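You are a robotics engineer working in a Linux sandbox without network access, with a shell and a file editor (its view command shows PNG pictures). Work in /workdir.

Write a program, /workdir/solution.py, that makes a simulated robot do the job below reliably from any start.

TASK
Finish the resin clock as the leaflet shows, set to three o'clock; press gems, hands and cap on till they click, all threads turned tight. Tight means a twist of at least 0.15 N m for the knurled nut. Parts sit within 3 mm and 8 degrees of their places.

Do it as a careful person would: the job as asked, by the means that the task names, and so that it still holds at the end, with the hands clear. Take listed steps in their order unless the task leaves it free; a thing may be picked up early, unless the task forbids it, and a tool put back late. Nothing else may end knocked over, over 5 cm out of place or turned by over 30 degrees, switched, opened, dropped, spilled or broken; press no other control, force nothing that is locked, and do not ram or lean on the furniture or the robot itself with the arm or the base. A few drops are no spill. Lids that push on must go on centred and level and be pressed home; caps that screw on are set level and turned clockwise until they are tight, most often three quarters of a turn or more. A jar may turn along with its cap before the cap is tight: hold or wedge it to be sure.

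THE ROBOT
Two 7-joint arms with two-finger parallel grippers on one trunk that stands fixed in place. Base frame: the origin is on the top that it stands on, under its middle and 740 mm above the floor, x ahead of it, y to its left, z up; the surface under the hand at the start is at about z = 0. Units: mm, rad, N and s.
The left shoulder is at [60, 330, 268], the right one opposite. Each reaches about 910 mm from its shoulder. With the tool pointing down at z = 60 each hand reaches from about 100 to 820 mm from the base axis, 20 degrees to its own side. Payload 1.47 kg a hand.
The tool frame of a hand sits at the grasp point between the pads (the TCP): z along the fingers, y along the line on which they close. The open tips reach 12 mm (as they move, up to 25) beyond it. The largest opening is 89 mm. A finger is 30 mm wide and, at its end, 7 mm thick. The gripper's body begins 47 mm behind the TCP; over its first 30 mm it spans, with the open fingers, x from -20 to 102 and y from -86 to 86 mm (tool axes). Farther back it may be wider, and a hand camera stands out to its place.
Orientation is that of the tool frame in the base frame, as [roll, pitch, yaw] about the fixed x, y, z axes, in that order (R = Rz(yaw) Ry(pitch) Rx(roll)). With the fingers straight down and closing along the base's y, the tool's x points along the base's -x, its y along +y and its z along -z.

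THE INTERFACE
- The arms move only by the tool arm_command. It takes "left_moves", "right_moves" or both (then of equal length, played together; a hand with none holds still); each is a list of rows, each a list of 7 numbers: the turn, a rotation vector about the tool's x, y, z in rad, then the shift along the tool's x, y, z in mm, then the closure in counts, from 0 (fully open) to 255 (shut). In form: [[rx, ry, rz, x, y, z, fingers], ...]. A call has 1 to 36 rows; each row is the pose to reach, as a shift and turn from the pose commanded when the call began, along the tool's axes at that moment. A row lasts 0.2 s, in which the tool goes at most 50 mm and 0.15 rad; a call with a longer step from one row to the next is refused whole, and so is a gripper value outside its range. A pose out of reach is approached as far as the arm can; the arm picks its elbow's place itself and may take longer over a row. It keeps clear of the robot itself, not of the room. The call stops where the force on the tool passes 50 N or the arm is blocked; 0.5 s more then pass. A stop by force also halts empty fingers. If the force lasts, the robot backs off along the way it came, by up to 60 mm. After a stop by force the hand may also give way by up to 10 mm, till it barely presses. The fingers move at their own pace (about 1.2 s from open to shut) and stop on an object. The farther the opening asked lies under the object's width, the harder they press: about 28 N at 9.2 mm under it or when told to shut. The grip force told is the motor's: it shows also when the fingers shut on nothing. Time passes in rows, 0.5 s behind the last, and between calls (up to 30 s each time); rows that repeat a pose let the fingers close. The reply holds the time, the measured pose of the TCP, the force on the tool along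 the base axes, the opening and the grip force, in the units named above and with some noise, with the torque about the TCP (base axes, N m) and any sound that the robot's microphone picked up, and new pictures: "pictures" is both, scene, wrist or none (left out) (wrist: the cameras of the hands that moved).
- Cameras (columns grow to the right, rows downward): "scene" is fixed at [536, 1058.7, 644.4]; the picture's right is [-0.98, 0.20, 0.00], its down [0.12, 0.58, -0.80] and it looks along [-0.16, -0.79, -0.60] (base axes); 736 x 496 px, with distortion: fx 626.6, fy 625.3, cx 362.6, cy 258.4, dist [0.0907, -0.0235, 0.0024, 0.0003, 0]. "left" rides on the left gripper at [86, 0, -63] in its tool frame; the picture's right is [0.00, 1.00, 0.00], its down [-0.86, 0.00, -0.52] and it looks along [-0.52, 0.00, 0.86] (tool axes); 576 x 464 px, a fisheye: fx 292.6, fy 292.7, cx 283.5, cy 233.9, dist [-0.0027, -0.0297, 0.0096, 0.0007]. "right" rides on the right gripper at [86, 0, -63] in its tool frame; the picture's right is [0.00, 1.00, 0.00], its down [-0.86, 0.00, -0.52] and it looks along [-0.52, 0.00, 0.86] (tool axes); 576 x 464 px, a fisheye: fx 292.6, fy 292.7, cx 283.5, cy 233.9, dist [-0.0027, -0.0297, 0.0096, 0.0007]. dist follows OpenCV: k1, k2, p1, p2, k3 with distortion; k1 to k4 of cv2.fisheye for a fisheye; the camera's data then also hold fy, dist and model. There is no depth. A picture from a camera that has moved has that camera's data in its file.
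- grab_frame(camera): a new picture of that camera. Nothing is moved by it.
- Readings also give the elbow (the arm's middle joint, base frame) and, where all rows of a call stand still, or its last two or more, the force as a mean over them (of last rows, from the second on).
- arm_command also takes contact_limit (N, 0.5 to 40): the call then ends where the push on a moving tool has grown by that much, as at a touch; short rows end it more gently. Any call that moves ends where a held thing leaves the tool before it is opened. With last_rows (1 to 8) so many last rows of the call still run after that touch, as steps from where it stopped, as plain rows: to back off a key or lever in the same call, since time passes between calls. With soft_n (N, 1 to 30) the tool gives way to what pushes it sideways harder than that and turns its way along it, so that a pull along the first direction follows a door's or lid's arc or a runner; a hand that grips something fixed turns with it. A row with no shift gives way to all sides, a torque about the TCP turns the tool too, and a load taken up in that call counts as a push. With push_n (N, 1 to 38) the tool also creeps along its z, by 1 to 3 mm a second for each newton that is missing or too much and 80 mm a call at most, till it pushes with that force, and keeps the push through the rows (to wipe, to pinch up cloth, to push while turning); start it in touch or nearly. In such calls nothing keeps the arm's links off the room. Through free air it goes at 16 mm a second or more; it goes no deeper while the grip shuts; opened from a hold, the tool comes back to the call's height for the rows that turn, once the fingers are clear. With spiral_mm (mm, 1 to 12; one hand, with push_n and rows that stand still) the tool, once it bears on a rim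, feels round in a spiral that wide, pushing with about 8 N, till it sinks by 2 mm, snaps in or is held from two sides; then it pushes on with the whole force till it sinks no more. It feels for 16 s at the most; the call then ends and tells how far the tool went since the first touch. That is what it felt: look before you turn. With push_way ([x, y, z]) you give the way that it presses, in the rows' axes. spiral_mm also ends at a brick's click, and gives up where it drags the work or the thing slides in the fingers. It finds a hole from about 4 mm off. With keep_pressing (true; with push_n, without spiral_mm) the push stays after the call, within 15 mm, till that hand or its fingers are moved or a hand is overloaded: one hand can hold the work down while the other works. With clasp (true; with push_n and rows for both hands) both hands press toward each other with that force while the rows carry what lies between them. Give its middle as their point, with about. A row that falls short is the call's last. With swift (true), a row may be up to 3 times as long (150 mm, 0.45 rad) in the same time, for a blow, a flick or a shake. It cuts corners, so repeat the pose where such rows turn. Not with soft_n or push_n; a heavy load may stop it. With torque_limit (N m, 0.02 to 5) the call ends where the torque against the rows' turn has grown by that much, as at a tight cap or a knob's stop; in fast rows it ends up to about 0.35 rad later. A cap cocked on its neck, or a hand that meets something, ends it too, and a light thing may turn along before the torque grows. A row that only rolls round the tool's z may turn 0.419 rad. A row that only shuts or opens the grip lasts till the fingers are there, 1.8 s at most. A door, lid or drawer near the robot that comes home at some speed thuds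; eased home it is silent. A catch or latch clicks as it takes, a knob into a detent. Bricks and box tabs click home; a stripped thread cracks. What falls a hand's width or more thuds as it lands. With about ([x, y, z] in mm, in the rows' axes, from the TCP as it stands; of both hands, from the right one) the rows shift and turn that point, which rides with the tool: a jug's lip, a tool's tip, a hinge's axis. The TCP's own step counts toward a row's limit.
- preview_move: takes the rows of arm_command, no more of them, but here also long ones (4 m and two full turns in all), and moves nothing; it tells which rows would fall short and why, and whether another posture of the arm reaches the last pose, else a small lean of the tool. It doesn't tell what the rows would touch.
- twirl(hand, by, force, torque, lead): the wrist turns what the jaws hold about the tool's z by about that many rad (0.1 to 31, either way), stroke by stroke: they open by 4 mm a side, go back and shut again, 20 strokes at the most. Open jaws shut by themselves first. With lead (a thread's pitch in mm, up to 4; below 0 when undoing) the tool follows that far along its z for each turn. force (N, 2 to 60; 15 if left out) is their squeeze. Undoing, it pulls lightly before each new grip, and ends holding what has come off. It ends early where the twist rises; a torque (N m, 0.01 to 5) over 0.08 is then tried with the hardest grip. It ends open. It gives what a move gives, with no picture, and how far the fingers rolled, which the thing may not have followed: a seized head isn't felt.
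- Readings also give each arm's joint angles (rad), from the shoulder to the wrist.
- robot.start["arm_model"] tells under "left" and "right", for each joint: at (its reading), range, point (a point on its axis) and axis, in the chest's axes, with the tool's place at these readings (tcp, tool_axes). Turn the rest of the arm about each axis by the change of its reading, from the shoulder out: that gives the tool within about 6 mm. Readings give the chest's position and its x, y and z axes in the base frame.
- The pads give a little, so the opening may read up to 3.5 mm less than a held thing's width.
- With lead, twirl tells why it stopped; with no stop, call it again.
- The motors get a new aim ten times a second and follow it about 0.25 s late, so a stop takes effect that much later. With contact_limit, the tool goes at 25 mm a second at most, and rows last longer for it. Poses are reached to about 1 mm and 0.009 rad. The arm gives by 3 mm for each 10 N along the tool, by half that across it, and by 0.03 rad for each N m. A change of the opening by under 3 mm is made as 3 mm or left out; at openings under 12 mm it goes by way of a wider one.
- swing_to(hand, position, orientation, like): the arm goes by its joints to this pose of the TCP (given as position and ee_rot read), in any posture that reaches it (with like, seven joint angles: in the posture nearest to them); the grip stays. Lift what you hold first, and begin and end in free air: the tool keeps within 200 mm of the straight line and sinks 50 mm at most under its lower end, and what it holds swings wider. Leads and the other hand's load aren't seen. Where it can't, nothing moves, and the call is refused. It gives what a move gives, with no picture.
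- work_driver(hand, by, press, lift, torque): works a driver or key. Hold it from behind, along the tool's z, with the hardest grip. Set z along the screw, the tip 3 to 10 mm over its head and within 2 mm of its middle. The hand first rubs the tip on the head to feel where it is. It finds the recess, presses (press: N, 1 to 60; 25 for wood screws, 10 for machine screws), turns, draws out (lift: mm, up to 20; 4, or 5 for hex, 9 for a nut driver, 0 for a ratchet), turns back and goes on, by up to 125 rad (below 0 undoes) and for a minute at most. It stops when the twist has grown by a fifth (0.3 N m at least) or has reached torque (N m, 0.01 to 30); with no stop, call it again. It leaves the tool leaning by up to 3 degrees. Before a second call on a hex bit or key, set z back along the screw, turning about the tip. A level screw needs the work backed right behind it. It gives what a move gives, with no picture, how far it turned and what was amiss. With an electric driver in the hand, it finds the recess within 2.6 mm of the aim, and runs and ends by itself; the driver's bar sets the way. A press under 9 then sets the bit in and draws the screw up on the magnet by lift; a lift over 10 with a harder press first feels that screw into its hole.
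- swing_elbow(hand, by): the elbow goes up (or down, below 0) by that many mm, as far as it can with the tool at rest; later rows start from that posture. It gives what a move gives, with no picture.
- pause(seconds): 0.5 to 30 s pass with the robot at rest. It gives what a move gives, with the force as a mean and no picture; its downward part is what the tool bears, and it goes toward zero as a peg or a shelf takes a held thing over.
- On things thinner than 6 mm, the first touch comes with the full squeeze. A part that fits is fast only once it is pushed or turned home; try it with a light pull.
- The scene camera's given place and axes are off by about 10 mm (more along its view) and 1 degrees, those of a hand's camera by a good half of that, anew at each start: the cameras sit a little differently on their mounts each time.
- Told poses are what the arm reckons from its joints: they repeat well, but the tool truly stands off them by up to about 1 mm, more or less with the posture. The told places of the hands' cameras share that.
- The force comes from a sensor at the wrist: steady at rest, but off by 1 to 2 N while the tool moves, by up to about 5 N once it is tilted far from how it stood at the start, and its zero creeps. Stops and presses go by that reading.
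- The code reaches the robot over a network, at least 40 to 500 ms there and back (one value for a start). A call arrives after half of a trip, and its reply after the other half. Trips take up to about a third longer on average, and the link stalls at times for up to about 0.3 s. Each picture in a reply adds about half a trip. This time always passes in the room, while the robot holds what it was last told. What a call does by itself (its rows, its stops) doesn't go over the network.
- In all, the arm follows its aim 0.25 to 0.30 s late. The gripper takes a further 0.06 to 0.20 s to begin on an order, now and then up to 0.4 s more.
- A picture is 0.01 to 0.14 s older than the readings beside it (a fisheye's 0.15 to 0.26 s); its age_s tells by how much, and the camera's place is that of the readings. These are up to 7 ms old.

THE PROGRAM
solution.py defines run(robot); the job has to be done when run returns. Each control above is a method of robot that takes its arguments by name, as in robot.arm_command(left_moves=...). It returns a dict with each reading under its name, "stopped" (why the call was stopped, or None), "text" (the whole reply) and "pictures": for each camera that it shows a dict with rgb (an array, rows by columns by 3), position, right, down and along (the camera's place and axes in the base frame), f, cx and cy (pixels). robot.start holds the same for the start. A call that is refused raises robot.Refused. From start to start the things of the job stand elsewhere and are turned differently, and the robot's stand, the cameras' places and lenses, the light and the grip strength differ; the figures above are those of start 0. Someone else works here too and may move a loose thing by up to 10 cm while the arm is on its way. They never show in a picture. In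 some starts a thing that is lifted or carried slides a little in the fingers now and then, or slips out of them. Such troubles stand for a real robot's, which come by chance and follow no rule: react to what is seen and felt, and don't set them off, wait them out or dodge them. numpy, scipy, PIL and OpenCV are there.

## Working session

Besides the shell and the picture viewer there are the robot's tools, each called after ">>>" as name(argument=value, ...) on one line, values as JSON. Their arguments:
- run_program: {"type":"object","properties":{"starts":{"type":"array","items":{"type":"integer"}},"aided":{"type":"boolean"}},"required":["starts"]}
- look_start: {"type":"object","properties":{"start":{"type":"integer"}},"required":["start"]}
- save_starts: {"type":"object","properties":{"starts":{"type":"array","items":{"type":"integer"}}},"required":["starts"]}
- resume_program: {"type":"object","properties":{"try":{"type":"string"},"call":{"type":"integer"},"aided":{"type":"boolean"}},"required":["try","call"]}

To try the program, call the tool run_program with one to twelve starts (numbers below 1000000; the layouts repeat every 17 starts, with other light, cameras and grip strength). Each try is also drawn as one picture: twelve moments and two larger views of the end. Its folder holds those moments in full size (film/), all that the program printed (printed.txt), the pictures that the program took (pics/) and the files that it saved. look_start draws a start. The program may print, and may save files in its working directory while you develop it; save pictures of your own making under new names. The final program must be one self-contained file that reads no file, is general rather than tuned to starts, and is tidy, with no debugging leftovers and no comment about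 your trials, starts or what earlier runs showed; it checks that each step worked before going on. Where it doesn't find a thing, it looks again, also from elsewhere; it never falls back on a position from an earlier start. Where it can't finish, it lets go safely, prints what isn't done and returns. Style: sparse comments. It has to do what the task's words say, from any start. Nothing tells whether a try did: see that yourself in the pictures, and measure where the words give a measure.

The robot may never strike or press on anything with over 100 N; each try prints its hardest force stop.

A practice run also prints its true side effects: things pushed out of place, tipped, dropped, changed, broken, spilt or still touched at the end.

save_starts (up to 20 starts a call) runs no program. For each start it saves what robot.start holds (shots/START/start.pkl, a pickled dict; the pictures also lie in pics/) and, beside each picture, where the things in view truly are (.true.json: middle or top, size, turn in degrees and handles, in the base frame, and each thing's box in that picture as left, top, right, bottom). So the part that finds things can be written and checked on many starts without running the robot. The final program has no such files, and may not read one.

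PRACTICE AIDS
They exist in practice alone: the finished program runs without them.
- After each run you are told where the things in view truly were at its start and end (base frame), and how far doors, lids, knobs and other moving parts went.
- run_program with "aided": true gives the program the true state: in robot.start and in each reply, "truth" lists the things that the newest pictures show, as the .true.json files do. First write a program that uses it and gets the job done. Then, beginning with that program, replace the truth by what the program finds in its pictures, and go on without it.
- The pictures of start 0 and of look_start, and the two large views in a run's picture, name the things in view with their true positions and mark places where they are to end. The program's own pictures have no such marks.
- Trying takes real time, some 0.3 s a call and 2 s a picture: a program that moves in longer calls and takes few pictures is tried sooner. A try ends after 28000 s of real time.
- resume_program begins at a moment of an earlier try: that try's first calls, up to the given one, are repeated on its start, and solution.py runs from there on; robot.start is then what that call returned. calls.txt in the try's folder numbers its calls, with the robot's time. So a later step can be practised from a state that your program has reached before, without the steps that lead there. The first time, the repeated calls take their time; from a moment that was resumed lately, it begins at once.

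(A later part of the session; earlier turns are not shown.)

```bash
cd /workdir; cat src/a_base.py src/b_dial.py
```

```text
"""Finishes the resin clock as its leaflet shows. Units: mm, rad, N."""
import contextlib
import copy
import itertools
import re
from collections import namedtuple

import cv2
import numpy as np
from scipy import ndimage
from scipy.optimize import least_squares
from scipy.spatial import ConvexHull
from scipy.spatial.distance import cdist
from scipy.spatial.transform import Rotation

UP = np.array([0.0, 0.0, 1.0])
TOOL_DOWN = np.diag([-1.0, 1.0, -1.0])
SIDE = {'left': 1, 'right': -1}
SHOULDER = {'left': np.array([60.0, 330.0, 0.0]), 'right': np.array([60.0, -330.0, 0.0])}
SHOULDER_Z, UPPER_ARM, FOREARM = 268.0, 298.0, 360.0
CAMERA = np.array([86.0, 0.0, -88.0])  # in the tool's axes, from between the fingertips
TIP = 25.0  # from the TCP to the fingertips
OPEN, SHUT = 89.0, 0.0
CARRY, HOVER = 110.0, 55.0
RIGHTS_ITSELF = 0.5  # a tilt from which a squat part falls onto its foot

DIAL_Z, DIAL_R, HOLE_R = 32.0, 118.0, 95.0
PLATE_Z, HOLDER_Z, SPINDLE_TOP = 20.0, 15.0, 76.0


class Trouble(Exception):
    pass


def norm(v):
    return np.linalg.norm(v, axis=-1)


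def unit(v):
    return v / norm(v)[..., None]


def apart(a, b):
    return norm(np.asarray(a)[..., :2] - np.asarray(b)[..., :2])


def wrap(angle, period=2 * np.pi):
    return (angle + period / 2) % period - period / 2


def ramp(x, low, high):
    return np.clip((x - low) / (high - low), 0, 1)


def turn(vector):
    return cv2.Rodrigues(np.asarray(vector, float))[0]


def heading(angle):
    return np.array([np.cos(angle), np.sin(angle), 0.0])


def bearing(v):
    return float(np.arctan2(v[1], v[0]))


def at_height(p, z):
    return np.array([p[0], p[1], z], float)


def around(count):
    return np.arange(count) * 2 * np.pi / count


def attitude(yaw, tilt=0.0, spin=0.0):
    """Turned to yaw, tipped so that the top leans toward yaw, then spun about its own axis."""
    return turn(UP * yaw) @ turn([0, tilt, 0]) @ turn(UP * spin)


def tool(yaw, lean=0.0):
    """Fingers down with the camera looking toward yaw; a positive lean takes the camera higher."""
    return attitude(yaw, lean) @ TOOL_DOWN


def split(R):
    """Yaw and remaining tilt (a rotation vector) of a tool orientation."""
    _, _, z, w = Rotation.from_matrix(R @ TOOL_DOWN).as_quat()
    yaw = wrap(2 * np.arctan2(z, w))
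    return yaw, Rotation.from_matrix(tool(yaw).T @ R).as_rotvec()


class Frame:
    """A place on the table with axes as on the leaflet: right, up (toward yaw) and height."""

    def __init__(self, x, y, yaw):
        self.centre, self.yaw = np.array([x, y, 0.0]), yaw
        self.axes = np.array([heading(yaw - np.pi / 2), heading(yaw), UP])

    def local(self, points):
        return (points - self.centre) @ self.axes.T

    def point(self, right, up, z):
        return self.centre + np.stack(np.broadcast_arrays(right, up, z), -1) @ self.axes

    def toward(self, hour):
        return self.yaw - hour * np.pi / 6

    def holes(self):
        return self.point(HOLE_R * np.sin(around(12)), HOLE_R * np.cos(around(12)), DIAL_Z)


class View:
    """A picture with its camera; mount is a correction (shift, turn) in the camera's axes."""

    def __init__(self, picture, mount=None, balance=1.0, gap=OPEN):
        self.picture, self.rgb, self.balance, self.gap = picture, picture['rgb'], balance, gap
        u, _, vt = np.linalg.svd(np.array([picture['right'], picture['down'], picture['along']], float).T)
        self.R, self.p = u @ vt, np.array(picture['position'], float)
        if mount is not None:
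            self.p, self.R = self.p + self.R @ mount[:3], self.R @ turn(mount[3:])
        self.focal = np.array([picture['f'], picture['fy']])
        self.centre = np.array([picture['cx'], picture['cy']])
        self.k = np.array(picture['dist'], float)
        self.fisheye = picture['model'] == 'fisheye'
        self.blank = np.zeros(self.rgb.shape[:2], np.uint8)

    def without(self, pieces, margin):
        """The same view with small convex pieces blanked out."""
        view = copy.copy(self)
        view.blank = self.blank.copy()
        for piece in pieces:
            if np.any((piece - self.p) @ self.R[:, 2] > 0):
                corners = cv2.convexHull(np.int32(self.project(piece).round()))
                cv2.fillConvexPoly(view.blank, corners, 1)
                rim = 2 * margin * self.focal[0] / norm(piece.mean(0) - self.p)
                cv2.polylines(view.blank, [corners], True, 1, int(1 + rim))
        return view

    def stretch(self, angle):
        s = angle * angle
        return 1 + s * (self.k[0] + s * (self.k[1] + s * (self.k[2] + s * self.k[3])))

    def project(self, points):
        q = (np.asarray(points, float) - self.p) @ self.R
        r = np.hypot(q[..., 0], q[..., 1]) + 1e-9
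        angle = np.minimum(np.arctan2(r, q[..., 2]), 1.45)
        if self.fisheye:
            spread = angle * self.stretch(angle)
        else:
            t = np.tan(np.minimum(angle, 1.0))
            spread = t * (1 + self.k[0] * t ** 2 + self.k[1] * t ** 4)
        return self.centre + self.focal * q[..., :2] * (spread / r)[..., None]

    def hit(self, pixels, z):
        q = (np.asarray(pixels, float) - self.centre) / self.focal
        angle = r = norm(q) + 1e-9
        for _ in range(10):
            angle = r / self.stretch(angle)
        ray = np.concatenate([q * (np.sin(angle) / r)[..., None], np.cos(angle)[..., None]], -1) @ self.R.T
        return self.p + ray * ((z - self.p[2]) / np.minimum(ray[..., 2], -1e-3))[..., None]

    def sample(self, points, image=None):
        where = self.project(points).astype(np.float32)
        return cv2.remap(self.rgb if image is None else image, where[..., 0], where[..., 1], cv2.INTER_LINEAR)

    def shows(self, points):
        """Whether points are in the picture, clear of the lens's rim and of the gripper."""
        pixels = self.project(points)
        size = np.array(self.rgb.shape[1::-1])
        column, row = np.moveaxis(np.clip(pixels.round().astype(int), 0, size - 1), -1, 0)
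        inside = np.all((pixels > 2) & (pixels < size - 3), -1) & (self.blank[row, column] == 0)
        if not self.fisheye:
            return inside
        u, v = np.moveaxis((pixels - self.centre) / self.focal, -1, 0)
        past_fingers = (v < 0.09 + 0.08 * ramp(self.gap, 50, OPEN)) | (np.abs(u) < 0.0038 * self.gap - 0.05)
        return inside & (np.hypot(u, v) < 0.97) & (v < 0.6) & past_fingers


class Load(namedtuple('Load', 'kind middle turn gap grip')):
    """A held part; its middle and turn are in the tool's axes."""

    def blade(self):
        spheres = self.kind.spheres[1:]
        return np.c_[self.middle + (spheres[:, :3] - self.kind.middle * UP) @ self.turn.T, spheres[:, 3]]


class Arm:
    """One arm; poses are (tip, R), with the tip between the fingertips."""

    def __init__(self, rig, side):
        self.rig, self.side, self.shoulder = rig, side, SHOULDER[side]
        self.opening, self.load = OPEN, None
        self.mount, self.balance = None, 1.0

    def read(self, name):
        return np.array(self.rig.reply[f'{self.side}_{name}'], float)

    @property
    def R(self):
        return Rotation.from_euler('xyz', self.read('ee_rot')).as_matrix()

    @property
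    def tip(self):
        return self.read('position') + self.R[:, 2] * TIP

    @property
    def gap(self):
        return float(self.read('finger_gap'))

    def holds(self):
        return self.load is not None and self.gap > 0.6 * self.load.gap and 'left the tool' not in self.rig.reply['text']

    def counts(self):
        return 255 if self.opening <= SHUT else float(np.clip((89.3 - self.opening) / 0.35, 0, 255))

    def twist(self, tip, yaw):
        """The last joint's share of a yaw, zero in the middle of its range."""
        return wrap(yaw - bearing(tip - self.shoulder) - np.pi)

    def wrist(self, tip, R):
        """Where the last joint but one stands, off the tool's axis toward the shoulder."""
        on_axis = tip - 272 * R[:, 2]
        inward = at_height(self.shoulder, SHOULDER_Z) - on_axis
        return on_axis + 76 * unit(inward - (inward @ R[:, 2]) * R[:, 2])

    def elbow(self, tip, R):
        """Where the elbow stands for a pose when it is as high as it can be."""
        root = at_height(self.shoulder, SHOULDER_Z)
        reach = self.wrist(tip, R) - root
        span = norm(reach)
        cosine = (UPPER_ARM ** 2 + span ** 2 - FOREARM ** 2) / (2 * UPPER_ARM * span)
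        rise = np.arcsin(reach[2] / span) + np.arccos(np.clip(cosine, -1, 1))
        return root + UPPER_ARM * (np.cos(rise) * heading(bearing(reach)) + np.sin(rise) * UP)

    def span(self, tip, R):
        return norm(self.wrist(tip, R) - at_height(self.shoulder, SHOULDER_Z))

    def strain(self, tip, R):
        """A penalty for poses near the ends of the arm's range."""
        sideways = abs(R[:, 2] @ heading(bearing(tip - self.shoulder) + np.pi / 2))
        return (max(self.span(tip, R) - 610, 0) + 0.5 * max(200 - apart(tip - 272 * R[:, 2], self.shoulder), 0)
                + 30 * max(abs(self.twist(tip, split(R)[0])) - 2.5, 0) + 120 * max(sideways - 0.3, 0))

    def wound(self):
        """Whether the upper arm or the forearm has rolled far out of the arm's plane."""
        return np.abs(self.read('joint angles')[[2, 4]]).max() > 1.0

    def unwinding(self, bend=0.0):
        """Joint angles in small steps to a plain posture with the fingers down; the elbow bends more on the way."""
        side, twist = SIDE[self.side], np.clip(self.twist(self.tip, split(self.R)[0]), -2.5, 2.5)
        now = self.read('joint angles')
        plain = [-side * bearing(self.tip - self.shoulder), -0.33, 0, 2.27, 0, 1.2, side * twist]
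        postures = np.linspace(now, plain, int(np.abs(plain - now).max() / 0.35) + 2)
        postures[:, 3] += bend * np.sin(np.linspace(0, np.pi, len(postures)))
        return postures[1:]

    def pose_at(self, angles):
        model = self.rig.robot.start['arm_model'][self.side]
        p, R = np.array(model['tcp']), np.array(model['tool_axes']).T
        for change, point, axis in list(zip(angles - model['at'], model['point'], model['axis']))[::-1]:
            joint = turn(change * np.array(axis))
            p, R = point + joint @ (p - point), joint @ R
        return p + SHOULDER_Z * UP + TIP * R[:, 2], R

    def swing(self, postures):
        """Goes through postures by the joints, as far as there is a way."""
        with contextlib.suppress(self.rig.robot.Refused):
            for angles in postures:
                tip, R = self.pose_at(angles)
                self.rig.call('swing_to', hand=self.side, position=(tip - TIP * R[:, 2]).tolist(),
                              orientation=Rotation.from_matrix(R).as_euler('xyz').tolist(), like=angles.tolist())

    def spheres(self, pose=None):
        """Spheres that wrap the arm's links as they stand, or as they would for a pose."""
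        tip, R = pose or (self.tip, self.R)
        out = bearing(tip - self.shoulder) if pose else -SIDE[self.side] * self.read('joint angles')[0]
        root = at_height(self.shoulder, SHOULDER_Z)
        elbow = self.elbow(tip, R) if pose else self.read('elbow')
        joints = [root, root + 62 * heading(out + np.pi / 2), elbow, self.wrist(tip, R), tip]
        return np.array([[*p, 62] for a, b in zip(joints, joints[1:]) for p in np.linspace(a, b, 5)])

    def raise_elbow(self, slack=0.0):
        if norm(self.read('elbow') - self.elbow(self.tip, self.R)) > slack:
            self.rig.call('swing_elbow', hand=self.side, by=200)

    def route(self, stops, step=45.0):
        """Poses in small steps through the stops, turning the way the wrist has room for."""
        tip, (yaw, tilt) = self.tip, split(self.R)
        joint = SIDE[self.side] * self.read('joint angles')[6]
        twist = joint + wrap(self.twist(tip, yaw) - joint)
        poses = []
        for goal, R in stops:
            goal_yaw, goal_tilt = split(R)
            sweep = wrap(bearing(goal - self.shoulder) - bearing(tip - self.shoulder))
            change = wrap(goal_yaw - yaw)
            if abs(twist + change - sweep) > max(np.pi, abs(twist) + 0.15):
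                change -= 2 * np.pi * np.sign(twist + change - sweep)
            turning = abs(change) + norm(goal_tilt - tilt)
            count = int(np.ceil(max(1, (norm(goal - tip) + TIP * turning) / step, turning / 0.13)))
            for s in np.arange(1, count + 1) / count:
                poses.append((tip + s * (goal - tip), tool(yaw + s * change) @ turn(tilt + s * (goal_tilt - tilt))))
            tip, yaw, tilt, twist = goal, yaw + change, goal_tilt, twist + change - sweep
        return poses

    def rows(self, poses):
        p0, R0 = self.read('position'), self.R
        rows, spin = [], np.zeros(3)
        for tip, R in poses:
            short = Rotation.from_matrix(R0.T @ R).as_rotvec()
            full = 2 * np.pi * short / (norm(short) + 1e-9)
            spin = min(short, short - full, short + full, key=lambda v: norm(v - spin))
            rows.append([*spin.tolist(), *(R0.T @ (tip - R[:, 2] * TIP - p0)).tolist(), self.counts()])
        return rows

    def reaches(self, poses):
        """Whether the arm could follow the poses, but for a slight miss of the first; nothing moves."""
        sparse = poses[::-1][::len(poses) // 34 + 1][::-1]
        try:
            reply = self.rig.robot.preview_move(**{f'{self.side}_moves': self.rows(sparse)})
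        except self.rig.robot.Refused:
            return False
        slight = len(sparse) > 1 and re.search(r'row 1 \(row 1: the arm would meet[^;]*; short by [0-6]\.', reply['text'])
        return bool(slight) or 'fall short' not in reply['text']

    def command(self, rows, look=False, **options):
        reply = self.rig.call('arm_command', **{f'{self.side}_moves': rows},
                              pictures='wrist' if look else 'none', **options)
        return View(reply['pictures'][self.side], self.mount, self.balance, self.gap) if look else None

    def follow(self, poses, **options):
        """Runs the poses and tells whether the last one was reached without a stop."""
        count = 22 if options else 12
        for _ in range(len(poses) // count + 3):
            poses = self.route(poses[:1]) + poses[1:]
            self.command(self.rows(poses[:count]), **options)
            poses = poses[count:]
            if self.rig.reply['stopped'] or 'out of reach' in self.rig.reply['text']:
                return False
            if not poses:
                return True
            if not options:
                self.raise_elbow(100)
        return False

    def move(self, tip, R, step=45.0, **options):
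        return self.follow(self.route([(tip, R)], step), **options)

    def lift(self, height, step=45.0):
        if self.tip[2] < height:
            self.move(at_height(self.tip, height), self.R, step)

    def settle(self, tip, R, within=0.8):
        for _ in range(6):
            miss = tip - self.tip
            if norm(miss[:2]) < within and norm(miss) < 1.5 and np.linalg.norm(self.R - R) < 0.025:
                break
            self.move(tip - 0.4 * miss * (norm(miss) < 2.5), R, step=20)

    def stay(self, rows=1, **options):
        return self.command([[0.0] * 6 + [self.counts()]] * rows, **options)

    def grip(self, opening):
        self.opening = opening
        self.stay()

    def seize(self, grip, middle):
        self.grip(SHUT)
        self.load = Load(grip.part.kind, self.R.T @ (middle - self.tip) * [1, 0, 1], self.R.T @ grip.part.R, self.gap, grip)

    def look(self):
        return self.stay(look=True)


class Rig:
    def __init__(self, robot):
        self.robot, self.reply = robot, robot.start
        self.arms = [Arm(self, side) for side in SIDE]
        self.clicked, self.chance = False, np.random.default_rng(0)

    def call(self, name, **arguments):
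        self.reply = getattr(self.robot, name)(**arguments)
        self.clicked |= bool(re.search(r'heard.*(snap|click)', self.reply['text']))
        return self.reply


def plane(middle, half, step, z):
    """Points of a level square; rows run along x and columns along y."""
    s = np.arange(-half, half + step / 2, step)
    x, y = np.meshgrid(middle[0] + s, middle[1] + s, indexing='ij')
    return np.stack([x, y, np.full_like(x, z)], -1)


def match(views, points, quality, pattern, size, yaws, least=0.3):
    """The frame in which a pattern (right, up -> weights) best fits qualities of the colours at the points."""
    votes, weights = 0, 0.02
    for view in views:
        steep = (view.p[2] - points[..., 2]) / norm(points - view.p)
        weight = np.atleast_3d(view.shows(points) * ramp(steep, 0.3, 0.9) ** 2)
        votes, weights = votes + weight * np.atleast_3d(quality(view, points)), weights + weight
    seen = cv2.split(np.float32(votes / weights))
    patch = plane([0, 0], size, norm(points[0, 1] - points[0, 0]), 0)
    best, frame = least, None
    for yaw in yaws:
        kernel = np.atleast_3d(pattern(*np.moveaxis(Frame(0, 0, yaw).local(patch), -1, 0)[:2]))
        score = sum(cv2.filter2D(layer, -1, weight, borderType=cv2.BORDER_CONSTANT)
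                    for layer, weight in zip(seen, cv2.split(kernel / kernel.max(-1).clip(0).sum())))
        cell = np.unravel_index(score.argmax(), score.shape)
        if score[cell] > best:
            best, frame = score[cell], Frame(*points[cell][:2], yaw)
    return frame


def rough_dial(views):
    """Matches the dial's sea and shallows, its pale sky and plate, and the wood around them."""
    def blue_pale_warm(view, points):
        warmth = hues(view, points) @ [1, -1, 0]
        blue, warm = ramp(-warmth, 0.2, 0.5), ramp(warmth, 0.2, 0.45)
        return np.dstack([blue, 1 - blue - warm, warm])

    def dial(right, up):
        disc, square = np.hypot(right, up) < DIAL_R, np.maximum(np.abs(right), np.abs(up))
        zones = np.dstack([disc & (up < -15), disc & (up < 10), square < 125, square < 160, square > 0]).argmax(-1)
        return np.array([(3, -1, -3), (1, 0, -3), (-3, 1, -2), (-2, -1, 0.5), (0, 0, 0)])[zones]

    return match(views, plane([400, 0], 700, 5.0, DIAL_Z), blue_pale_warm, dial, 230, around(72), 0.36)


def dark_spots(view, middle, half=150):
    """Pixels at the centres of hole-sized dark spots at the dial's height."""
    step = 0.5
    points = plane(middle, half, step, DIAL_Z)
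    level = view.sample(points, view.rgb.max(-1)).astype(np.float32)
    ground = cv2.morphologyEx(cv2.GaussianBlur(level, (0, 0), 1.5), cv2.MORPH_CLOSE, np.ones((25, 25), np.uint8))
    labels, _ = ndimage.label(cv2.GaussianBlur(level, (0, 0), 1) < 0.55 * ground)
    spots = []
    for i, box in enumerate(ndimage.find_objects(labels), 1):
        blob = points[box][labels[box] == i]
        if 12 < len(blob) * step ** 2 < 60 and np.ptp(blob, axis=0).max() < 10 and view.shows(blob).all():
            spots.append(view.project(blob.mean(0)))
    return np.array(spots).reshape(-1, 2)


def ring_of_holes(spots, guess):
    """The hours and indices of the spots that form a ring of holes, turned as near to the guess as they allow."""
    z = spots[:, 0] + 1j * spots[:, 1]
    best, found = 4.5, None
    for (a, b), steps in itertools.product(itertools.permutations(z, 2), range(2, 7)):
        spoke = (a - b) / (1 - np.exp(1j * steps * np.pi / 6))
        if 0.8 < abs(spoke) / HOLE_R < 1.2:
            yaw = guess.yaw + wrap(np.angle(spoke) - guess.yaw, np.pi / 6)
            misses = np.abs((a - spoke + abs(spoke) * np.exp(1j * (yaw - around(12))))[:, None] - z)
            score = ramp(misses.min(1), 12, 3).sum()
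            if score > best:
                hours = np.flatnonzero(misses.min(1) < 10)
                best, found = score, (hours, misses.argmin(1)[hours])
    return found


def calibrate(views, guess):
    """The camera's mount and the dial's frame from views of the holes, or None if they disagree."""
    sightings = []
    for view in views:
        pixels = dark_spots(view, guess.centre)
        ring = ring_of_holes(view.hit(pixels, DIAL_Z), guess)
        if ring:
            sightings.append((view.picture, ring[0], pixels[ring[1]]))
    if len(sightings) < 4:
        return None

    def errors(x):
        holes = Frame(*x[6:]).holes()
        return np.concatenate([(View(picture, x[:6]).project(holes[hours]) - pixels).ravel()
                               for picture, hours, pixels in sightings] + [x[:3] / 40, x[3:6] / 0.08])

    x = np.r_[np.zeros(6), guess.centre[:2], guess.yaw]
    for loss, scale in (('soft_l1', 5.0), ('cauchy', 0.7)):
        fit = least_squares(errors, x, loss=loss, f_scale=scale, x_scale=[1, 1, 1, 0.005, 0.005, 0.005, 1, 1, 0.01])
        x = fit.x
    return (x[:6], Frame(*x[6:])) if np.median(np.abs(fit.fun)) < 0.8 else None
```

```bash
cd /workdir; cat src/c_parts.py src/d_room.py
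```

```text
PALETTE = {
    'wood': [(170, 146, 128), (147, 119, 98), (127, 96, 67), (118, 85, 54), (95, 69, 49), (99, 67, 39), (70, 48, 32)],
    'holder': [(218, 192, 150), (184, 155, 110)],
    'clock': [(151, 163, 152), (116, 130, 116), (66, 76, 62),
              (122, 186, 191), (42, 143, 165), (28, 89, 128), (54, 109, 139)],
    'white': [(211, 210, 212), (165, 162, 160)],
    'black': [(14, 8, 5), (36, 24, 16), (34, 31, 29), (53, 48, 45), (82, 79, 79), (115, 112, 113)],
    'red': [(98, 25, 16), (143, 52, 48), (165, 35, 36), (200, 105, 105)],
    'orange': [(167, 91, 40), (171, 86, 24), (187, 93, 15), (105, 46, 10), (215, 130, 65)],
    'purple': [(107, 54, 135), (92, 57, 106), (50, 24, 52), (165, 130, 190)],
    'green': [(38, 61, 18), (51, 130, 53), (69, 116, 61), (120, 170, 120)],
    'pink': [(185, 111, 134), (207, 139, 162), (235, 195, 210), (75, 34, 38)],
    'brass': [(178, 138, 42), (124, 86, 15), (93, 61, 11), (52, 27, 2), (227, 214, 136), (255, 250, 180)]}
GROUNDS = ('wood', 'holder', 'clock')


def hue(rgb):
    r, g, b = np.moveaxis(np.log(np.asarray(rgb, np.float32) + 10), -1, 0)
    return np.stack([r - g, b - g, (r + g + b) / 9], -1)


def hues(view, points):
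    return hue(view.sample(points, cv2.GaussianBlur(view.rgb, (0, 0), 0.6)) * view.balance)


def colours(view, points):
    """For each colour of the palette, how likely it is that the view shows it at the points."""
    seen = hues(view, points).reshape(-1, 3)
    misses = np.array([cdist(seen, hue(shades)).min(1) for shades in PALETTE.values()], np.float32)
    weights = np.exp((misses.min(0) - misses) / 0.03)
    return dict(zip(PALETTE, (weights / weights.sum(0)).reshape(-1, *points.shape[:2])))


def lathe(*profile, sides=12):
    return np.array([radius * heading(angle) + z * UP for radius, z in profile for angle in around(sides)])


def slab(height, *outline):
    return np.array([(x, side * y, z) for x, y in outline for side in (1, -1) for z in (0, height)], float)


class Kind:
    """A sort of part: convex pieces around an upright axis, and the tilts at which it can lie free or propped up."""

    def __init__(self, name, colour, pieces, width, middle, depth, tilts=(0,), props=(), yaws=(0,), blade=(), squat=False):
        self.name, self.colour, self.width, self.middle, self.depth = name, colour, width, middle, depth
        self.hulls, self.yaws = [ConvexHull(piece) for piece in pieces], yaws
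        self.blade, self.bladed, self.glossy = blade, len(blade) > 0, name == 'black gem'
        self.bore, self.squat = lathe((2.4, 0)) if name == 'cap' else None, squat
        on_edge = [(np.pi / 2, np.pi / 2), (np.pi / 2, -np.pi / 2)] if self.bladed else []
        self.rests = [(tilt, 0.0) for tilt in np.radians(tilts)] + on_edge
        self.props = [(tilt, 0.0) for tilt in np.radians(props)]
        self.vertices = np.vstack(pieces)
        self.height, self.length = self.vertices[:, 2].max(), self.vertices[:, 0].max()
        along = np.arange(14, self.length, 10) if self.bladed else ()
        self.spheres = np.array([(0, 0, middle, width / 2 + 1), *((x, 0, 0, 6) for x in along)], float)

    def facings(self, tilt):
        """The yaws to try at a tilt."""
        return self.yaws if self.bladed or np.sin(tilt) < 0.01 else around(8)


def gem(colour, r, tilts):
    pieces = [lathe((r, 8), (r, 17), (r * 0.55, 21)), lathe((2.7, 0), (3.5, 1), (3.5, 8), sides=8)]
    return Kind(f'{colour} gem', colour, pieces, 2 * r, 12.5, 2.0, tilts)


def hand(name, overturned, *outline):
    pieces, props = [lathe((8, 0), (8, 9)), slab(1.5, *outline)], (-40, -20, 18, 152, 195, 220)
    return Kind(name, 'black', pieces, 16, 4.5, 2.0, (0, overturned), props, around(36), outline)


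GEMS = {'black': gem('black', 11, (0, 45, 90, 141, 180)),
        **{colour: gem(colour, 9, (0, 53, 90, 135, 180)) for colour in ('red', 'orange', 'purple', 'green')}}
PETALS = [slab(8, (0, 0), (16, 6.6), (21.5, 2), (22.5, 0)) @ turn(UP * angle) for angle in around(8)]
ROSETTE = Kind('rosette', 'pink', PETALS, 43, 4, 2.5, props=(18, 35, 55, 80), yaws=around(32)[:4])
NUT = Kind('nut', 'brass', [lathe((12, 0), (12, 9), sides=16)], 24, 4.5, 1.2, (0, 90), (35, 60), squat=True)
HOUR_HAND = hand('hour hand', 171, (6, 3.4), (40, 7.3), (56, 0))
MINUTE_HAND = hand('minute hand', 174, (6, 3.4), (57.5, 5), (80, 0))
CAP = Kind('cap', 'brass', [lathe((7, 0), (7, 9.5), (5, 12), (1, 13))], 14, 6, 3.5, (0, 90, 132, 170), squat=True)
KINDS = [*GEMS.values(), ROSETTE, NUT, HOUR_HAND, MINUTE_HAND, CAP]

SPINDLE_AND_SUN = [lathe((5, DIAL_Z), (4, 51), (2, SPINDLE_TOP)), lathe((15, 0), (15, 1)) + [35, 47, DIAL_Z]]
LEAFLET = [(slab(2, (-35, 30), (35, 30)) + [right, up, 0]) @ turn([-slope, 0, 0])
           for slope, rows in ((0, 3), (np.pi / 3, 5))
           for up in 30 + 60 * np.arange(rows) for right in range(-175, 176, 70)]
CAMERA_STAND = [lathe((46, 0), (46, 70)), slab(38, (-95, 24), (0, 24)) + 70 * UP, slab(38, (0, 24), (68, 24)) + 70 * UP,
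                *(lathe((18, z), (18, z + 60)) + [-5, -3, 0] for z in range(100, 400, 60))]


class Part:
    """A part at rest on a floor, placed by the middle of its body."""

    def __init__(self, kind, x, y, yaw, tilt, floor, spin=0.0):
        self.kind, self.yaw, self.tilt, self.floor, self.spin = kind, yaw, tilt, floor, spin
        self.R = attitude(yaw, tilt, spin)
        lift = kind.middle * self.R[2, 2] - (kind.vertices @ self.R[2]).min()
        self.middle = np.array([x, y, floor + lift])
        self.foot = self.middle - kind.middle * self.R[:, 2]
        self.score = self.match = self.margin = 0.0

    @property
    def propped(self):
        return any(np.isclose(np.sin(self.tilt), np.sin(tilt)) for tilt, _ in self.kind.props)

    def shifted(self, dx, dy, dyaw):
        return Part(self.kind, self.middle[0] + dx, self.middle[1] + dy, self.yaw + dyaw, self.tilt, self.floor, self.spin)

    def overturned(self):
        part = Part(self.kind, *self.middle[:2], self.yaw + np.pi, np.pi - self.tilt, self.floor)
        part.score, part.match = self.score, self.match
        return part

    def lowered(self, tilt):
        """A hand that stands on its point, let down about that point to another tilt."""
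        far_end = [self.kind.length, 0, -self.kind.middle]
        middle = self.middle + (self.R - attitude(self.yaw, tilt)) @ far_end
        return Part(self.kind, *middle[:2], self.yaw, tilt, self.floor)

    def pieces(self):
        return [self.foot + hull.points @ self.R.T for hull in self.kind.hulls]

    def spheres(self):
        return np.c_[self.foot + self.kind.spheres[:, :3] @ self.R.T, self.kind.spheres[:, 3]]

    def covers(self, place):
        spheres = self.spheres()
        return np.any(apart(spheres, place) < spheres[:, 3] + 3)

    def nears(self, other):
        mine, theirs = self.spheres(), other.spheres()
        return np.any(cdist(mine[:, :2], theirs[:, :2]) < mine[:, 3:] + theirs[:, 3] + 15)

    def plausible(self):
        return self.match > 0.42 and self.score > 6


class Patch:
    """What one view says for and against a kind of part on a level square."""

    def __init__(self, view, place, kind):
        half = 16 + 1.1 * kind.length
        self.eye, self.z, self.step = view.p, place[2], 0.2 + half / 200
        points = plane(place, half, self.step, self.z)
        self.corner = points[0, 0, :2]
        share, seen, self.shown = colours(view, points), hues(view, points), view.shows(points)
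        paper = cv2.morphologyEx(share['white'], cv2.MORPH_OPEN, np.ones((round(13 / self.step),) * 2))
        ground, glint = sum(share[name] for name in GROUNDS) + 0.5 * paper, share['white'] - paper
        change = seen - np.median(seen[ground >= np.median(ground)], 0)
        own = share[kind.colour]
        if kind.glossy:
            own = own * ramp(seen[..., 0] - seen[..., 1], 0.45, 0.25)
            evidence = 2 * own + glint * 1.5 - 1
            dark = ramp(-change[..., 2], 0.03, 0.2)
            shade = 0.5 * dark * (1 - own) - 0.5 * (own + glint) - 0.3 * (1 - dark)
        else:
            unlike = np.maximum(ramp(norm(change), 0, 0.4), glint)
            evidence = own - ground + 4 * (unlike - cv2.GaussianBlur(unlike, (0, 0), 1.5 / self.step))
            pits = cv2.morphologyEx(seen[..., 2], cv2.MORPH_BLACKHAT, np.ones((round(7 / self.step),) * 2))
            shade = evidence + 4 * ramp(pits, 0.02, 0.15) - 1.5
        self.own, self.glint, self.evidence, self.shade = np.float32([own, glint, evidence, shade]) * self.shown

    def cells(self, part, points):
        """Where points of a part fall on the square, in sixteenths of a cell."""
        rays = part.foot + points @ part.R.T - self.eye
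        cast = (self.eye + rays * ((self.z - self.eye[2]) / rays[:, 2:]))[:, :2]
        return ((cast - self.corner)[:, ::-1] * 16 / self.step).round().astype(np.int32)

    def outline(self, part):
        """2 where the part shows its own colour, 1 in the cap's bore and where a black gem mirrors the table."""
        mask = np.zeros(self.own.shape, np.uint8)
        sight = unit(self.eye - part.middle)
        for hull in part.kind.hulls[::1 if sight @ part.R[:, 2] < 0 else -1]:
            cells = self.cells(part, hull.points)
            cv2.fillConvexPoly(mask, cv2.convexHull(cells), 1 if part.kind.glossy else 2, shift=4)
            if part.kind.glossy:
                normals = hull.equations[:, :3] @ part.R.T
                facing = normals @ sight
                skyward = (facing > 0) & (2 * facing * normals[:, 2] > sight[2])
                cv2.fillPoly(mask, cells[hull.simplices[skyward]], 2, shift=4)
        if part.kind.bore is not None and sight @ part.R[:, 2] < -0.1:
            cv2.fillConvexPoly(mask, self.cells(part, part.kind.bore), 1, shift=4)
        return mask

    def score(self, part):
        mask = self.outline(part)
        return float(self.evidence[mask == 2].sum() + self.shade[mask == 1].sum()) * self.step ** 2

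    def match(self, part):
        """How fully the colour fills the part's outline and leaves its surroundings free."""
        mask = self.outline(part)
        rim = (cv2.dilate(mask, np.ones((3, 3)), iterations=round(4 / self.step)) > 0) & (mask == 0)
        filled = (self.own + self.glint)[mask == 2].sum() / max(self.shown[mask == 2].sum(), 0.75 * np.sum(mask == 2), 1)
        return filled - cv2.mean(self.own, np.uint8(rim))[0]


def polish(part, patches, steps):
    def scored(trial):
        trial.score = np.mean([patch.score(trial) for patch in patches])
        return trial

    moves = [(1, 0, 0), (0, 1, 0)] + [(0, 0, 1 / part.kind.length)] * (len(part.kind.facings(part.tilt)) > 1)
    part = scored(part)
    for step in steps:
        for _ in range(6):
            best = max((scored(part.shifted(*np.multiply(move, s))) for move in moves for s in (step, -step)),
                       key=lambda trial: trial.score)
            if best.score <= part.score:
                break
            part = best
    return part


def identify(views, place, options, floors, rough=False):
    """The part that best explains what the views show near a place; options maps kinds to the ways they may lie."""
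    fits = []
    for kind, rests in options.items():
        patches = [Patch(view, place, kind) for view in views]
        for (tilt, spin), floor in itertools.product(rests, floors):
            trials = [Part(kind, *(place - x * attitude(yaw, tilt, spin)[:, 0])[:2], yaw, tilt, floor, spin)
                      for yaw in kind.facings(tilt) for x in kind.spheres[:, 0]]
            trials = [polish(trial, patches, () if kind.bladed else (3,)) for trial in trials]
            trials.sort(key=lambda trial: -trial.score)
            part = max((polish(trial, patches, (3, 1.5, 0.7, 0.3)) for trial in trials[:3]), key=lambda trial: trial.score)
            part.match = np.mean([patch.match(part) for patch in patches])
            part.score = part.score * (np.clip(part.match, 0.1, 0.6) / 0.6 if rough else 1) + 6 * (tilt == 0)
            fits.append(part)
    best, *others = sorted(fits, key=lambda part: -part.score)
    best.margin = (best.score - others[0].score) * len(views) if others else np.inf
    return best


def pieces_of(parts):
    return [piece for part in parts for piece in part.pieces()]


def box(q, low, high):
    """Signed distance from a box."""
    d = np.maximum(np.asarray(low) - q, q - np.asarray(high))
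    return norm(np.maximum(d, 0)) + np.minimum(d.max(-1), 0)


def post(points, middle, radius, low, high):
    """Signed distance from an upright cylinder."""
    return box(np.stack([apart(points, middle), points[..., 2]], -1), [-radius, low], [radius, high])


def hand_spheres(opening):
    """Spheres (x, y, z, radius) that wrap the gripper, in the tool's axes from between the fingertips."""
    half = opening / 2
    finger = [(x, half + 3.5, z, 3.5) for x in (-12, -4, 4, 12) for z in (-3.5, -10)]
    finger += [(x, half + 7, z, 7) for x in (-9, 0, 9) for z in (-18, -31)]
    finger += [(0, half + 18, -50, 13), (0, 48 + 0.6 * half, -68, 11)]
    body = [(0, 27, z, 30) for z in (-98, -130, -162)]
    middle = [(92, 0, -108, 24), (58, 0, -133, 12), (-42, 0, -118, 22), (-42, 0, -135, 22)]
    middle += [(0, 0, z, 46) for z in (-200, -245, -290)]
    return np.array([(x, s * y, z, r) for x, y, z, r in finger + body for s in (1, -1)] + middle, float)


def hovering(poses):
    return [(tip - HOVER * R[:, 2], R) for tip, R in poses]


class Room:
    """What the hands have to keep clear of."""

    def __init__(self, arms, dial):
        self.arms, self.dial, self.holder, self.leaflet = arms, dial, None, None
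        self.parts, self.mounted = [], []

    def fixtures(self, points):
        """Distance from everything but the table, the loose parts and the arms' links."""
        q = self.dial.local(points)
        sheet = self.leaflet.local(points) if self.leaflet else q - [20, 150, 0]
        width = 215 if self.leaflet else 250
        clock = [box(q, [-127, -127, -50], [127, 127, 20]), post(points, self.dial.centre, DIAL_R, -50, DIAL_Z),
                 post(points, self.dial.centre, 4, 0, SPINDLE_TOP)]
        easel = np.maximum(box(sheet, [-width, -50, -50], [width, 220, 275]), 0.5 * sheet[..., 2] - 0.866 * sheet[..., 1])
        walls = [400 - q[..., 1], 920 - np.abs(q[..., 0] + 40), box(q, [-900, 160, 680], [900, 500, 900])]
        supplies = [box(q, [-900, 305, -50], [900, 500, 130]), box(q, [455, 215, -50], [900, 500, 60])]
        stand = [post(points, [0, 0], 50, -50, 70), box(points, [-100, -27, 70], [72, 27, 108]),
                 post(points, [-5, -3], 20, 0, 900)]
        distances = [*clock, easel, *walls, *supplies, *stand]
        for shoulder in SHOULDER.values():
            distances += [post(points, shoulder, 64, -50, 12), post(points, shoulder, 48, 0, 320)]
        if self.holder:
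            distances.append(box(self.holder.local(points), [-96, -71, -50], [96, 71, HOLDER_Z]))
        return np.min(distances, 0)

    def on_table(self, points, margin=0):
        return box(self.dial.local(points)[..., :2], [-660, -430], [660, 400]) < -margin

    def floor(self, points):
        """The height of what a part at these places would rest on."""
        on_holder = box(self.holder.local(points)[..., :2], [-95, -70], [95, 70]) < 0 if self.holder else False
        return np.select([apart(points, self.dial.centre) < DIAL_R,
                          box(self.dial.local(points)[..., :2], [-125, -125], [125, 125]) < 0, on_holder],
                         [DIAL_Z, PLATE_Z, HOLDER_Z], 0.0)

    def find_furniture(self, views):
        """Measures the gem holder and the lower edge of the leaflet."""
        def board(right, up):
            outside = np.maximum(np.abs(right) - 95, np.abs(up) - 70)
            return np.where(outside < 0, 1.0, -1.0 * (outside < 20))

        def edge(right, up):
            return np.where((np.abs(right) < 210) & (up > 0), 1.0, -0.7) * (np.abs(up) < 14) * (np.abs(right) < 240)

        def pine(view, points):
            return colours(view, points)['holder']

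        def paper(view, points):
            share = colours(view, points)
            return share['white'] + 0.5 * share['holder']

        yaws = self.dial.yaw + np.radians(np.arange(-30, 31))
        beside = plane(self.dial.point(-260, -20, 0), 240, 2.0, HOLDER_Z)
        behind = plane(self.dial.point(0, 180, 0), 330, 2.0, 0)
        self.holder = match(views, beside, pine, board, 150, yaws) or self.holder
        self.leaflet = match(views, behind, paper, edge, 244, yaws[10:-10]) or self.leaflet

    def floors(self, place):
        """The heights at which the foot of a part near a place could be; a gem may stand in a hole."""
        levels = set(self.floor(place + 6 * np.array([heading(angle) for angle in around(4)])))
        if apart(self.dial.holes(), place).min() < 6:
            levels.add(DIAL_Z - 7)
        return levels | {HOLDER_Z - 9} if HOLDER_Z in levels else levels

    def rests(self, kind, place):
        """The ways in which a part may lie at a place; near a step it may be propped up."""
        ring = place + (kind.length + 5) * np.array([heading(angle) for angle in around(24)])
        return kind.rests + (kind.props if self.floor(ring).any() else [])

    def recognise(self, views, place, colour):
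        """The part of a colour near a place, taken as upright unless it clearly lies otherwise."""
        kinds, floors = [kind for kind in KINDS if kind.colour == colour], self.floors(place)
        part = identify(views, place, {kind: kind.rests[:2 if kind is NUT else 1] for kind in kinds}, floors, rough=True)
        if 0.2 < part.match < 0.6 and part.score > 20:
            other = identify(views, place, {kind: self.rests(kind, place) for kind in kinds}, floors, rough=True)
            if other.match > max(0.65, part.match + 0.1):
                return other
        return part

    def spot(self, views, middle, half):
        """The loose parts that the views show within a square."""
        if not views:
            return []
        points = plane(middle, half, 2.5, 0)
        points[..., 2] = self.floor(points) + 9
        free = (self.fixtures(points) > 2) & self.on_table(points)
        views = self.without_known(views)
        names = sorted({kind.colour for kind in KINDS})
        votes, total = np.zeros((len(names), len(views), *free.shape), np.float16), 0.1
        for k, view in enumerate(views):
            shown, share = view.shows(points), colours(view, points)
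            weight = shown * free * (300 * (view.p[2] - points[..., 2]) / norm(points - view.p) ** 2) ** 2
            votes[:, k] = [weight * (cv2.blur(share[name] * shown, (5, 5)) + 0.001) for name in names]
            total = total + weight
        peaks, fits, parts = [], [], []
        for colour, vote in zip(names, votes):
            support = vote.sum(0, dtype=float) / total
            for i, j in np.argwhere((support > 0.3) & (support == ndimage.maximum_filter(support, 7))):
                best = [views[k] for k in np.argsort(-vote[:, i, j])[:3] if vote[k, i, j] > 0]
                peaks.append((support[i, j], colour, points[i, j], best))
        for _, colour, place, best in sorted(peaks, key=lambda peak: -peak[0]):
            if not any(part.covers(place) and part.match > 0.68 for part, _, _ in fits):
                fits.append((self.recognise(best, place, colour), place, best))
        for part, place, best in sorted(fits, key=lambda fit: -fit[0].score * fit[0].match):
            if any(other.covers(place) for other in parts):
                continue
            if any(other.nears(part) and other.kind.colour == part.kind.colour for other in parts):
                rest = [view.without(pieces_of(parts), 1.0) for view in best]
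                part = self.recognise(rest, place, part.kind.colour)
            if part.plausible() and self.on_table(part.middle) and not any(other.covers(part.middle) for other in parts):
                parts.append(part)
        return parts

    def without_known(self, views):
        """The views with the fixed things blanked out that could be taken for loose parts."""
        known = CAMERA_STAND + pieces_of(self.mounted) + [self.dial.point(*piece.T) for piece in SPINDLE_AND_SUN]
        if self.leaflet:
            known += [self.leaflet.point(*piece.T) for piece in LEAFLET]
        return [view.without(known, 2.0) for view in views]

    def without_neighbours(self, views, part):
        others = pieces_of(other for other in self.parts if other is not part and other.nears(part))
        return [view.without(others, 0.5) for view in self.without_known(views)]

    def distance(self, arm, points, skip=None, arm_margin=10):
        spheres = np.vstack([part.spheres() for part in self.parts + self.mounted if part is not skip]
                            + [other.spheres() + [0, 0, 0, arm_margin] for other in self.arms if other is not arm])
        gaps = (cdist(points.reshape(-1, 3), spheres[:, :3]) - spheres[:, 3]).min(1)
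        return np.minimum(self.fixtures(points), gaps.reshape(points.shape[:-1]))

    def clearance(self, arm, poses, opening, skip=None, arm_margin=10):
        """Per pose, the room left around the fingers and around the rest of the hand, the wrist and the elbow."""
        spheres = hand_spheres(opening)
        if arm.load:
            spheres = np.vstack([spheres, arm.load.blade()])
        points = np.array([np.vstack([tip + spheres[:, :3] @ R.T, arm.wrist(tip, R), arm.elbow(tip, R)])
                           for tip, R in poses])
        radii, fingers = np.r_[spheres[:, 3], 70, 70], np.r_[spheres[:, 2] > -40, False, False]
        room = self.distance(arm, points, skip, arm_margin) - radii
        return room[:, fingers].min(1), np.minimum(room, points[..., 2] - radii)[:, ~fingers].min(1)

    def access(self, arm, poses, opening, skip=None):
        """Per pose, the room left around the hand there and on the way in along the fingers."""
        hover = hovering(poses)
        lifted = [(at_height(tip, max(tip[2], CARRY)), R) for tip, R in hover]
        return np.minimum.reduce([self.clearance(arm, poses, opening, skip)[1],
                                  *self.clearance(arm, hover, opening, skip), *self.clearance(arm, lifted, opening, skip)])

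    def path(self, arm, tip, R, skip=None):
        """Poses that lift the hand, take it round the furniture and lower it to a pose; None if there's no room."""
        def ends(tip, R):
            rise = CARRY - tip[2] if tip[2] < CARRY - 8 else 0
            slanted = [tip - rise * R[:, 2] / max(-R[2, 2], 0.7)] if rise and R[2, 2] > -0.995 else []
            return [tip + rise * UP] + slanted

        def swung(via, angle, R):
            return via, turn(UP * (bearing(via - arm.shoulder) - angle)) @ R

        def trial(leave, vias, enter):
            poses = arm.route([(leave, arm.R), *vias, (enter, R), (tip, R)])
            tips = np.array([p for p, _ in poses])
            room = np.minimum(*self.clearance(arm, poses, max(arm.opening, 20), skip, arm_margin=-20))
            ease = np.minimum.reduce([room, apart(tips, arm.shoulder) - 200, [660 - arm.span(*pose) for pose in poses]])
            blocked = room.min() < min(3, room[0] - 1, room[-1] - 1)
            cost = np.inf if blocked else np.sum(np.maximum(30 - ease, 0) ** 2) / 30 + len(poses)
            return cost, -1 if blocked else ease[tips[:, 2] > CARRY - 9].min(initial=99), poses

        leave, enter = min(itertools.product(ends(arm.tip, arm.R), ends(tip, R)), key=lambda e: trial(e[0], [], e[1])[0])
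        trials = [trial(leave, [], enter)]
        if trials[0][1] < 30:
            height = max(leave[2], enter[2])
            start, end = wrap(bearing(leave - arm.shoulder)), wrap(bearing(enter - arm.shoulder))
            arc = [at_height(arm.shoulder + 320 * heading(a), height) for a in (start, (start + end) / 2, end)]
            raised = [at_height(p, max(height, 240)) for p in (leave, enter)]
            trials.append(trial(leave, [(raised[0], arm.R), (raised[1], R)], enter))
            inward = [self.dial.point(np.clip(self.dial.local(p)[0], -400, 400), 0, height) for p in (leave, enter)]
            for via in arc + inward + [np.array([250, 0, height]), at_height(self.dial.centre, height)]:
                trials.append(trial(leave, [swung(via, start, arm.R), swung(via, end, R)], enter))
            trials.append(trial(leave, [swung(arc[0], start, arm.R), swung(arc[1], start, arm.R),
                                        swung(arc[1], end, R), swung(arc[2], end, R)], enter))
        cost, _, poses = min(trials, key=lambda t: t[0])
        return poses if cost < np.inf else None

    def ranked(self, arm, poses, scores, skip=None, entries=None):
        """Indices of the best poses that the arm can get to, each by way of its entry pose; best first."""
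        scores = np.array([score - arm.strain(*pose) if score > -60 else -np.inf for pose, score in zip(poses, scores)])
        tips, turns = (np.array(column) for column in zip(*poses))
        for _ in range(14):
            i = int(np.argmax(scores))
            if scores[i] < -60:
                return
            tip, R = poses[i]
            path = self.path(arm, *(entries or poses)[i], skip)
            if path and arm.reaches(path + [poses[i]]):
                yield i
            scores -= (12 * ramp(norm(R[:, 2] - turns[..., 2]) + norm(tip - tips) / 500, 0.25, 0)
                       * (1 + ramp(turns[..., 0] @ R[:, 0], 0.5, 1)))
            scores[i] = -np.inf

    def vantages(self, arm, point, distance, unlike, slant):
        """Poses that point the fingers at a place from a distance, and how good each is to look from."""
        grid = list(itertools.product(around(16), (0.0, 0.3, -0.3, 0.55)))
        poses = [(point - distance * tool(yaw, lean)[:, 2], tool(yaw, lean)) for yaw, lean in grid]
        room = np.minimum(*self.clearance(arm, poses, arm.opening))
        sights = np.array([tip + R @ CAMERA - point for tip, R in poses])
        blocked = self.fixtures(point + sights * np.linspace(0.25, 1, 12)[:, None, None]).min(0)
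        scores = np.where(room > 4, np.minimum(room, 30), -np.inf) + np.minimum(blocked - 20, 0)
        scores -= [25 * abs(lean - slant) + 2 * abs(wrap(yaw - split(arm.R)[0])) for yaw, lean in grid]
        for view in unlike:
            scores -= 35 * ramp(norm(unit(sights) - unit(view.p - point)), min(0.75, 130 / distance), 0.1)
        return poses, scores
```

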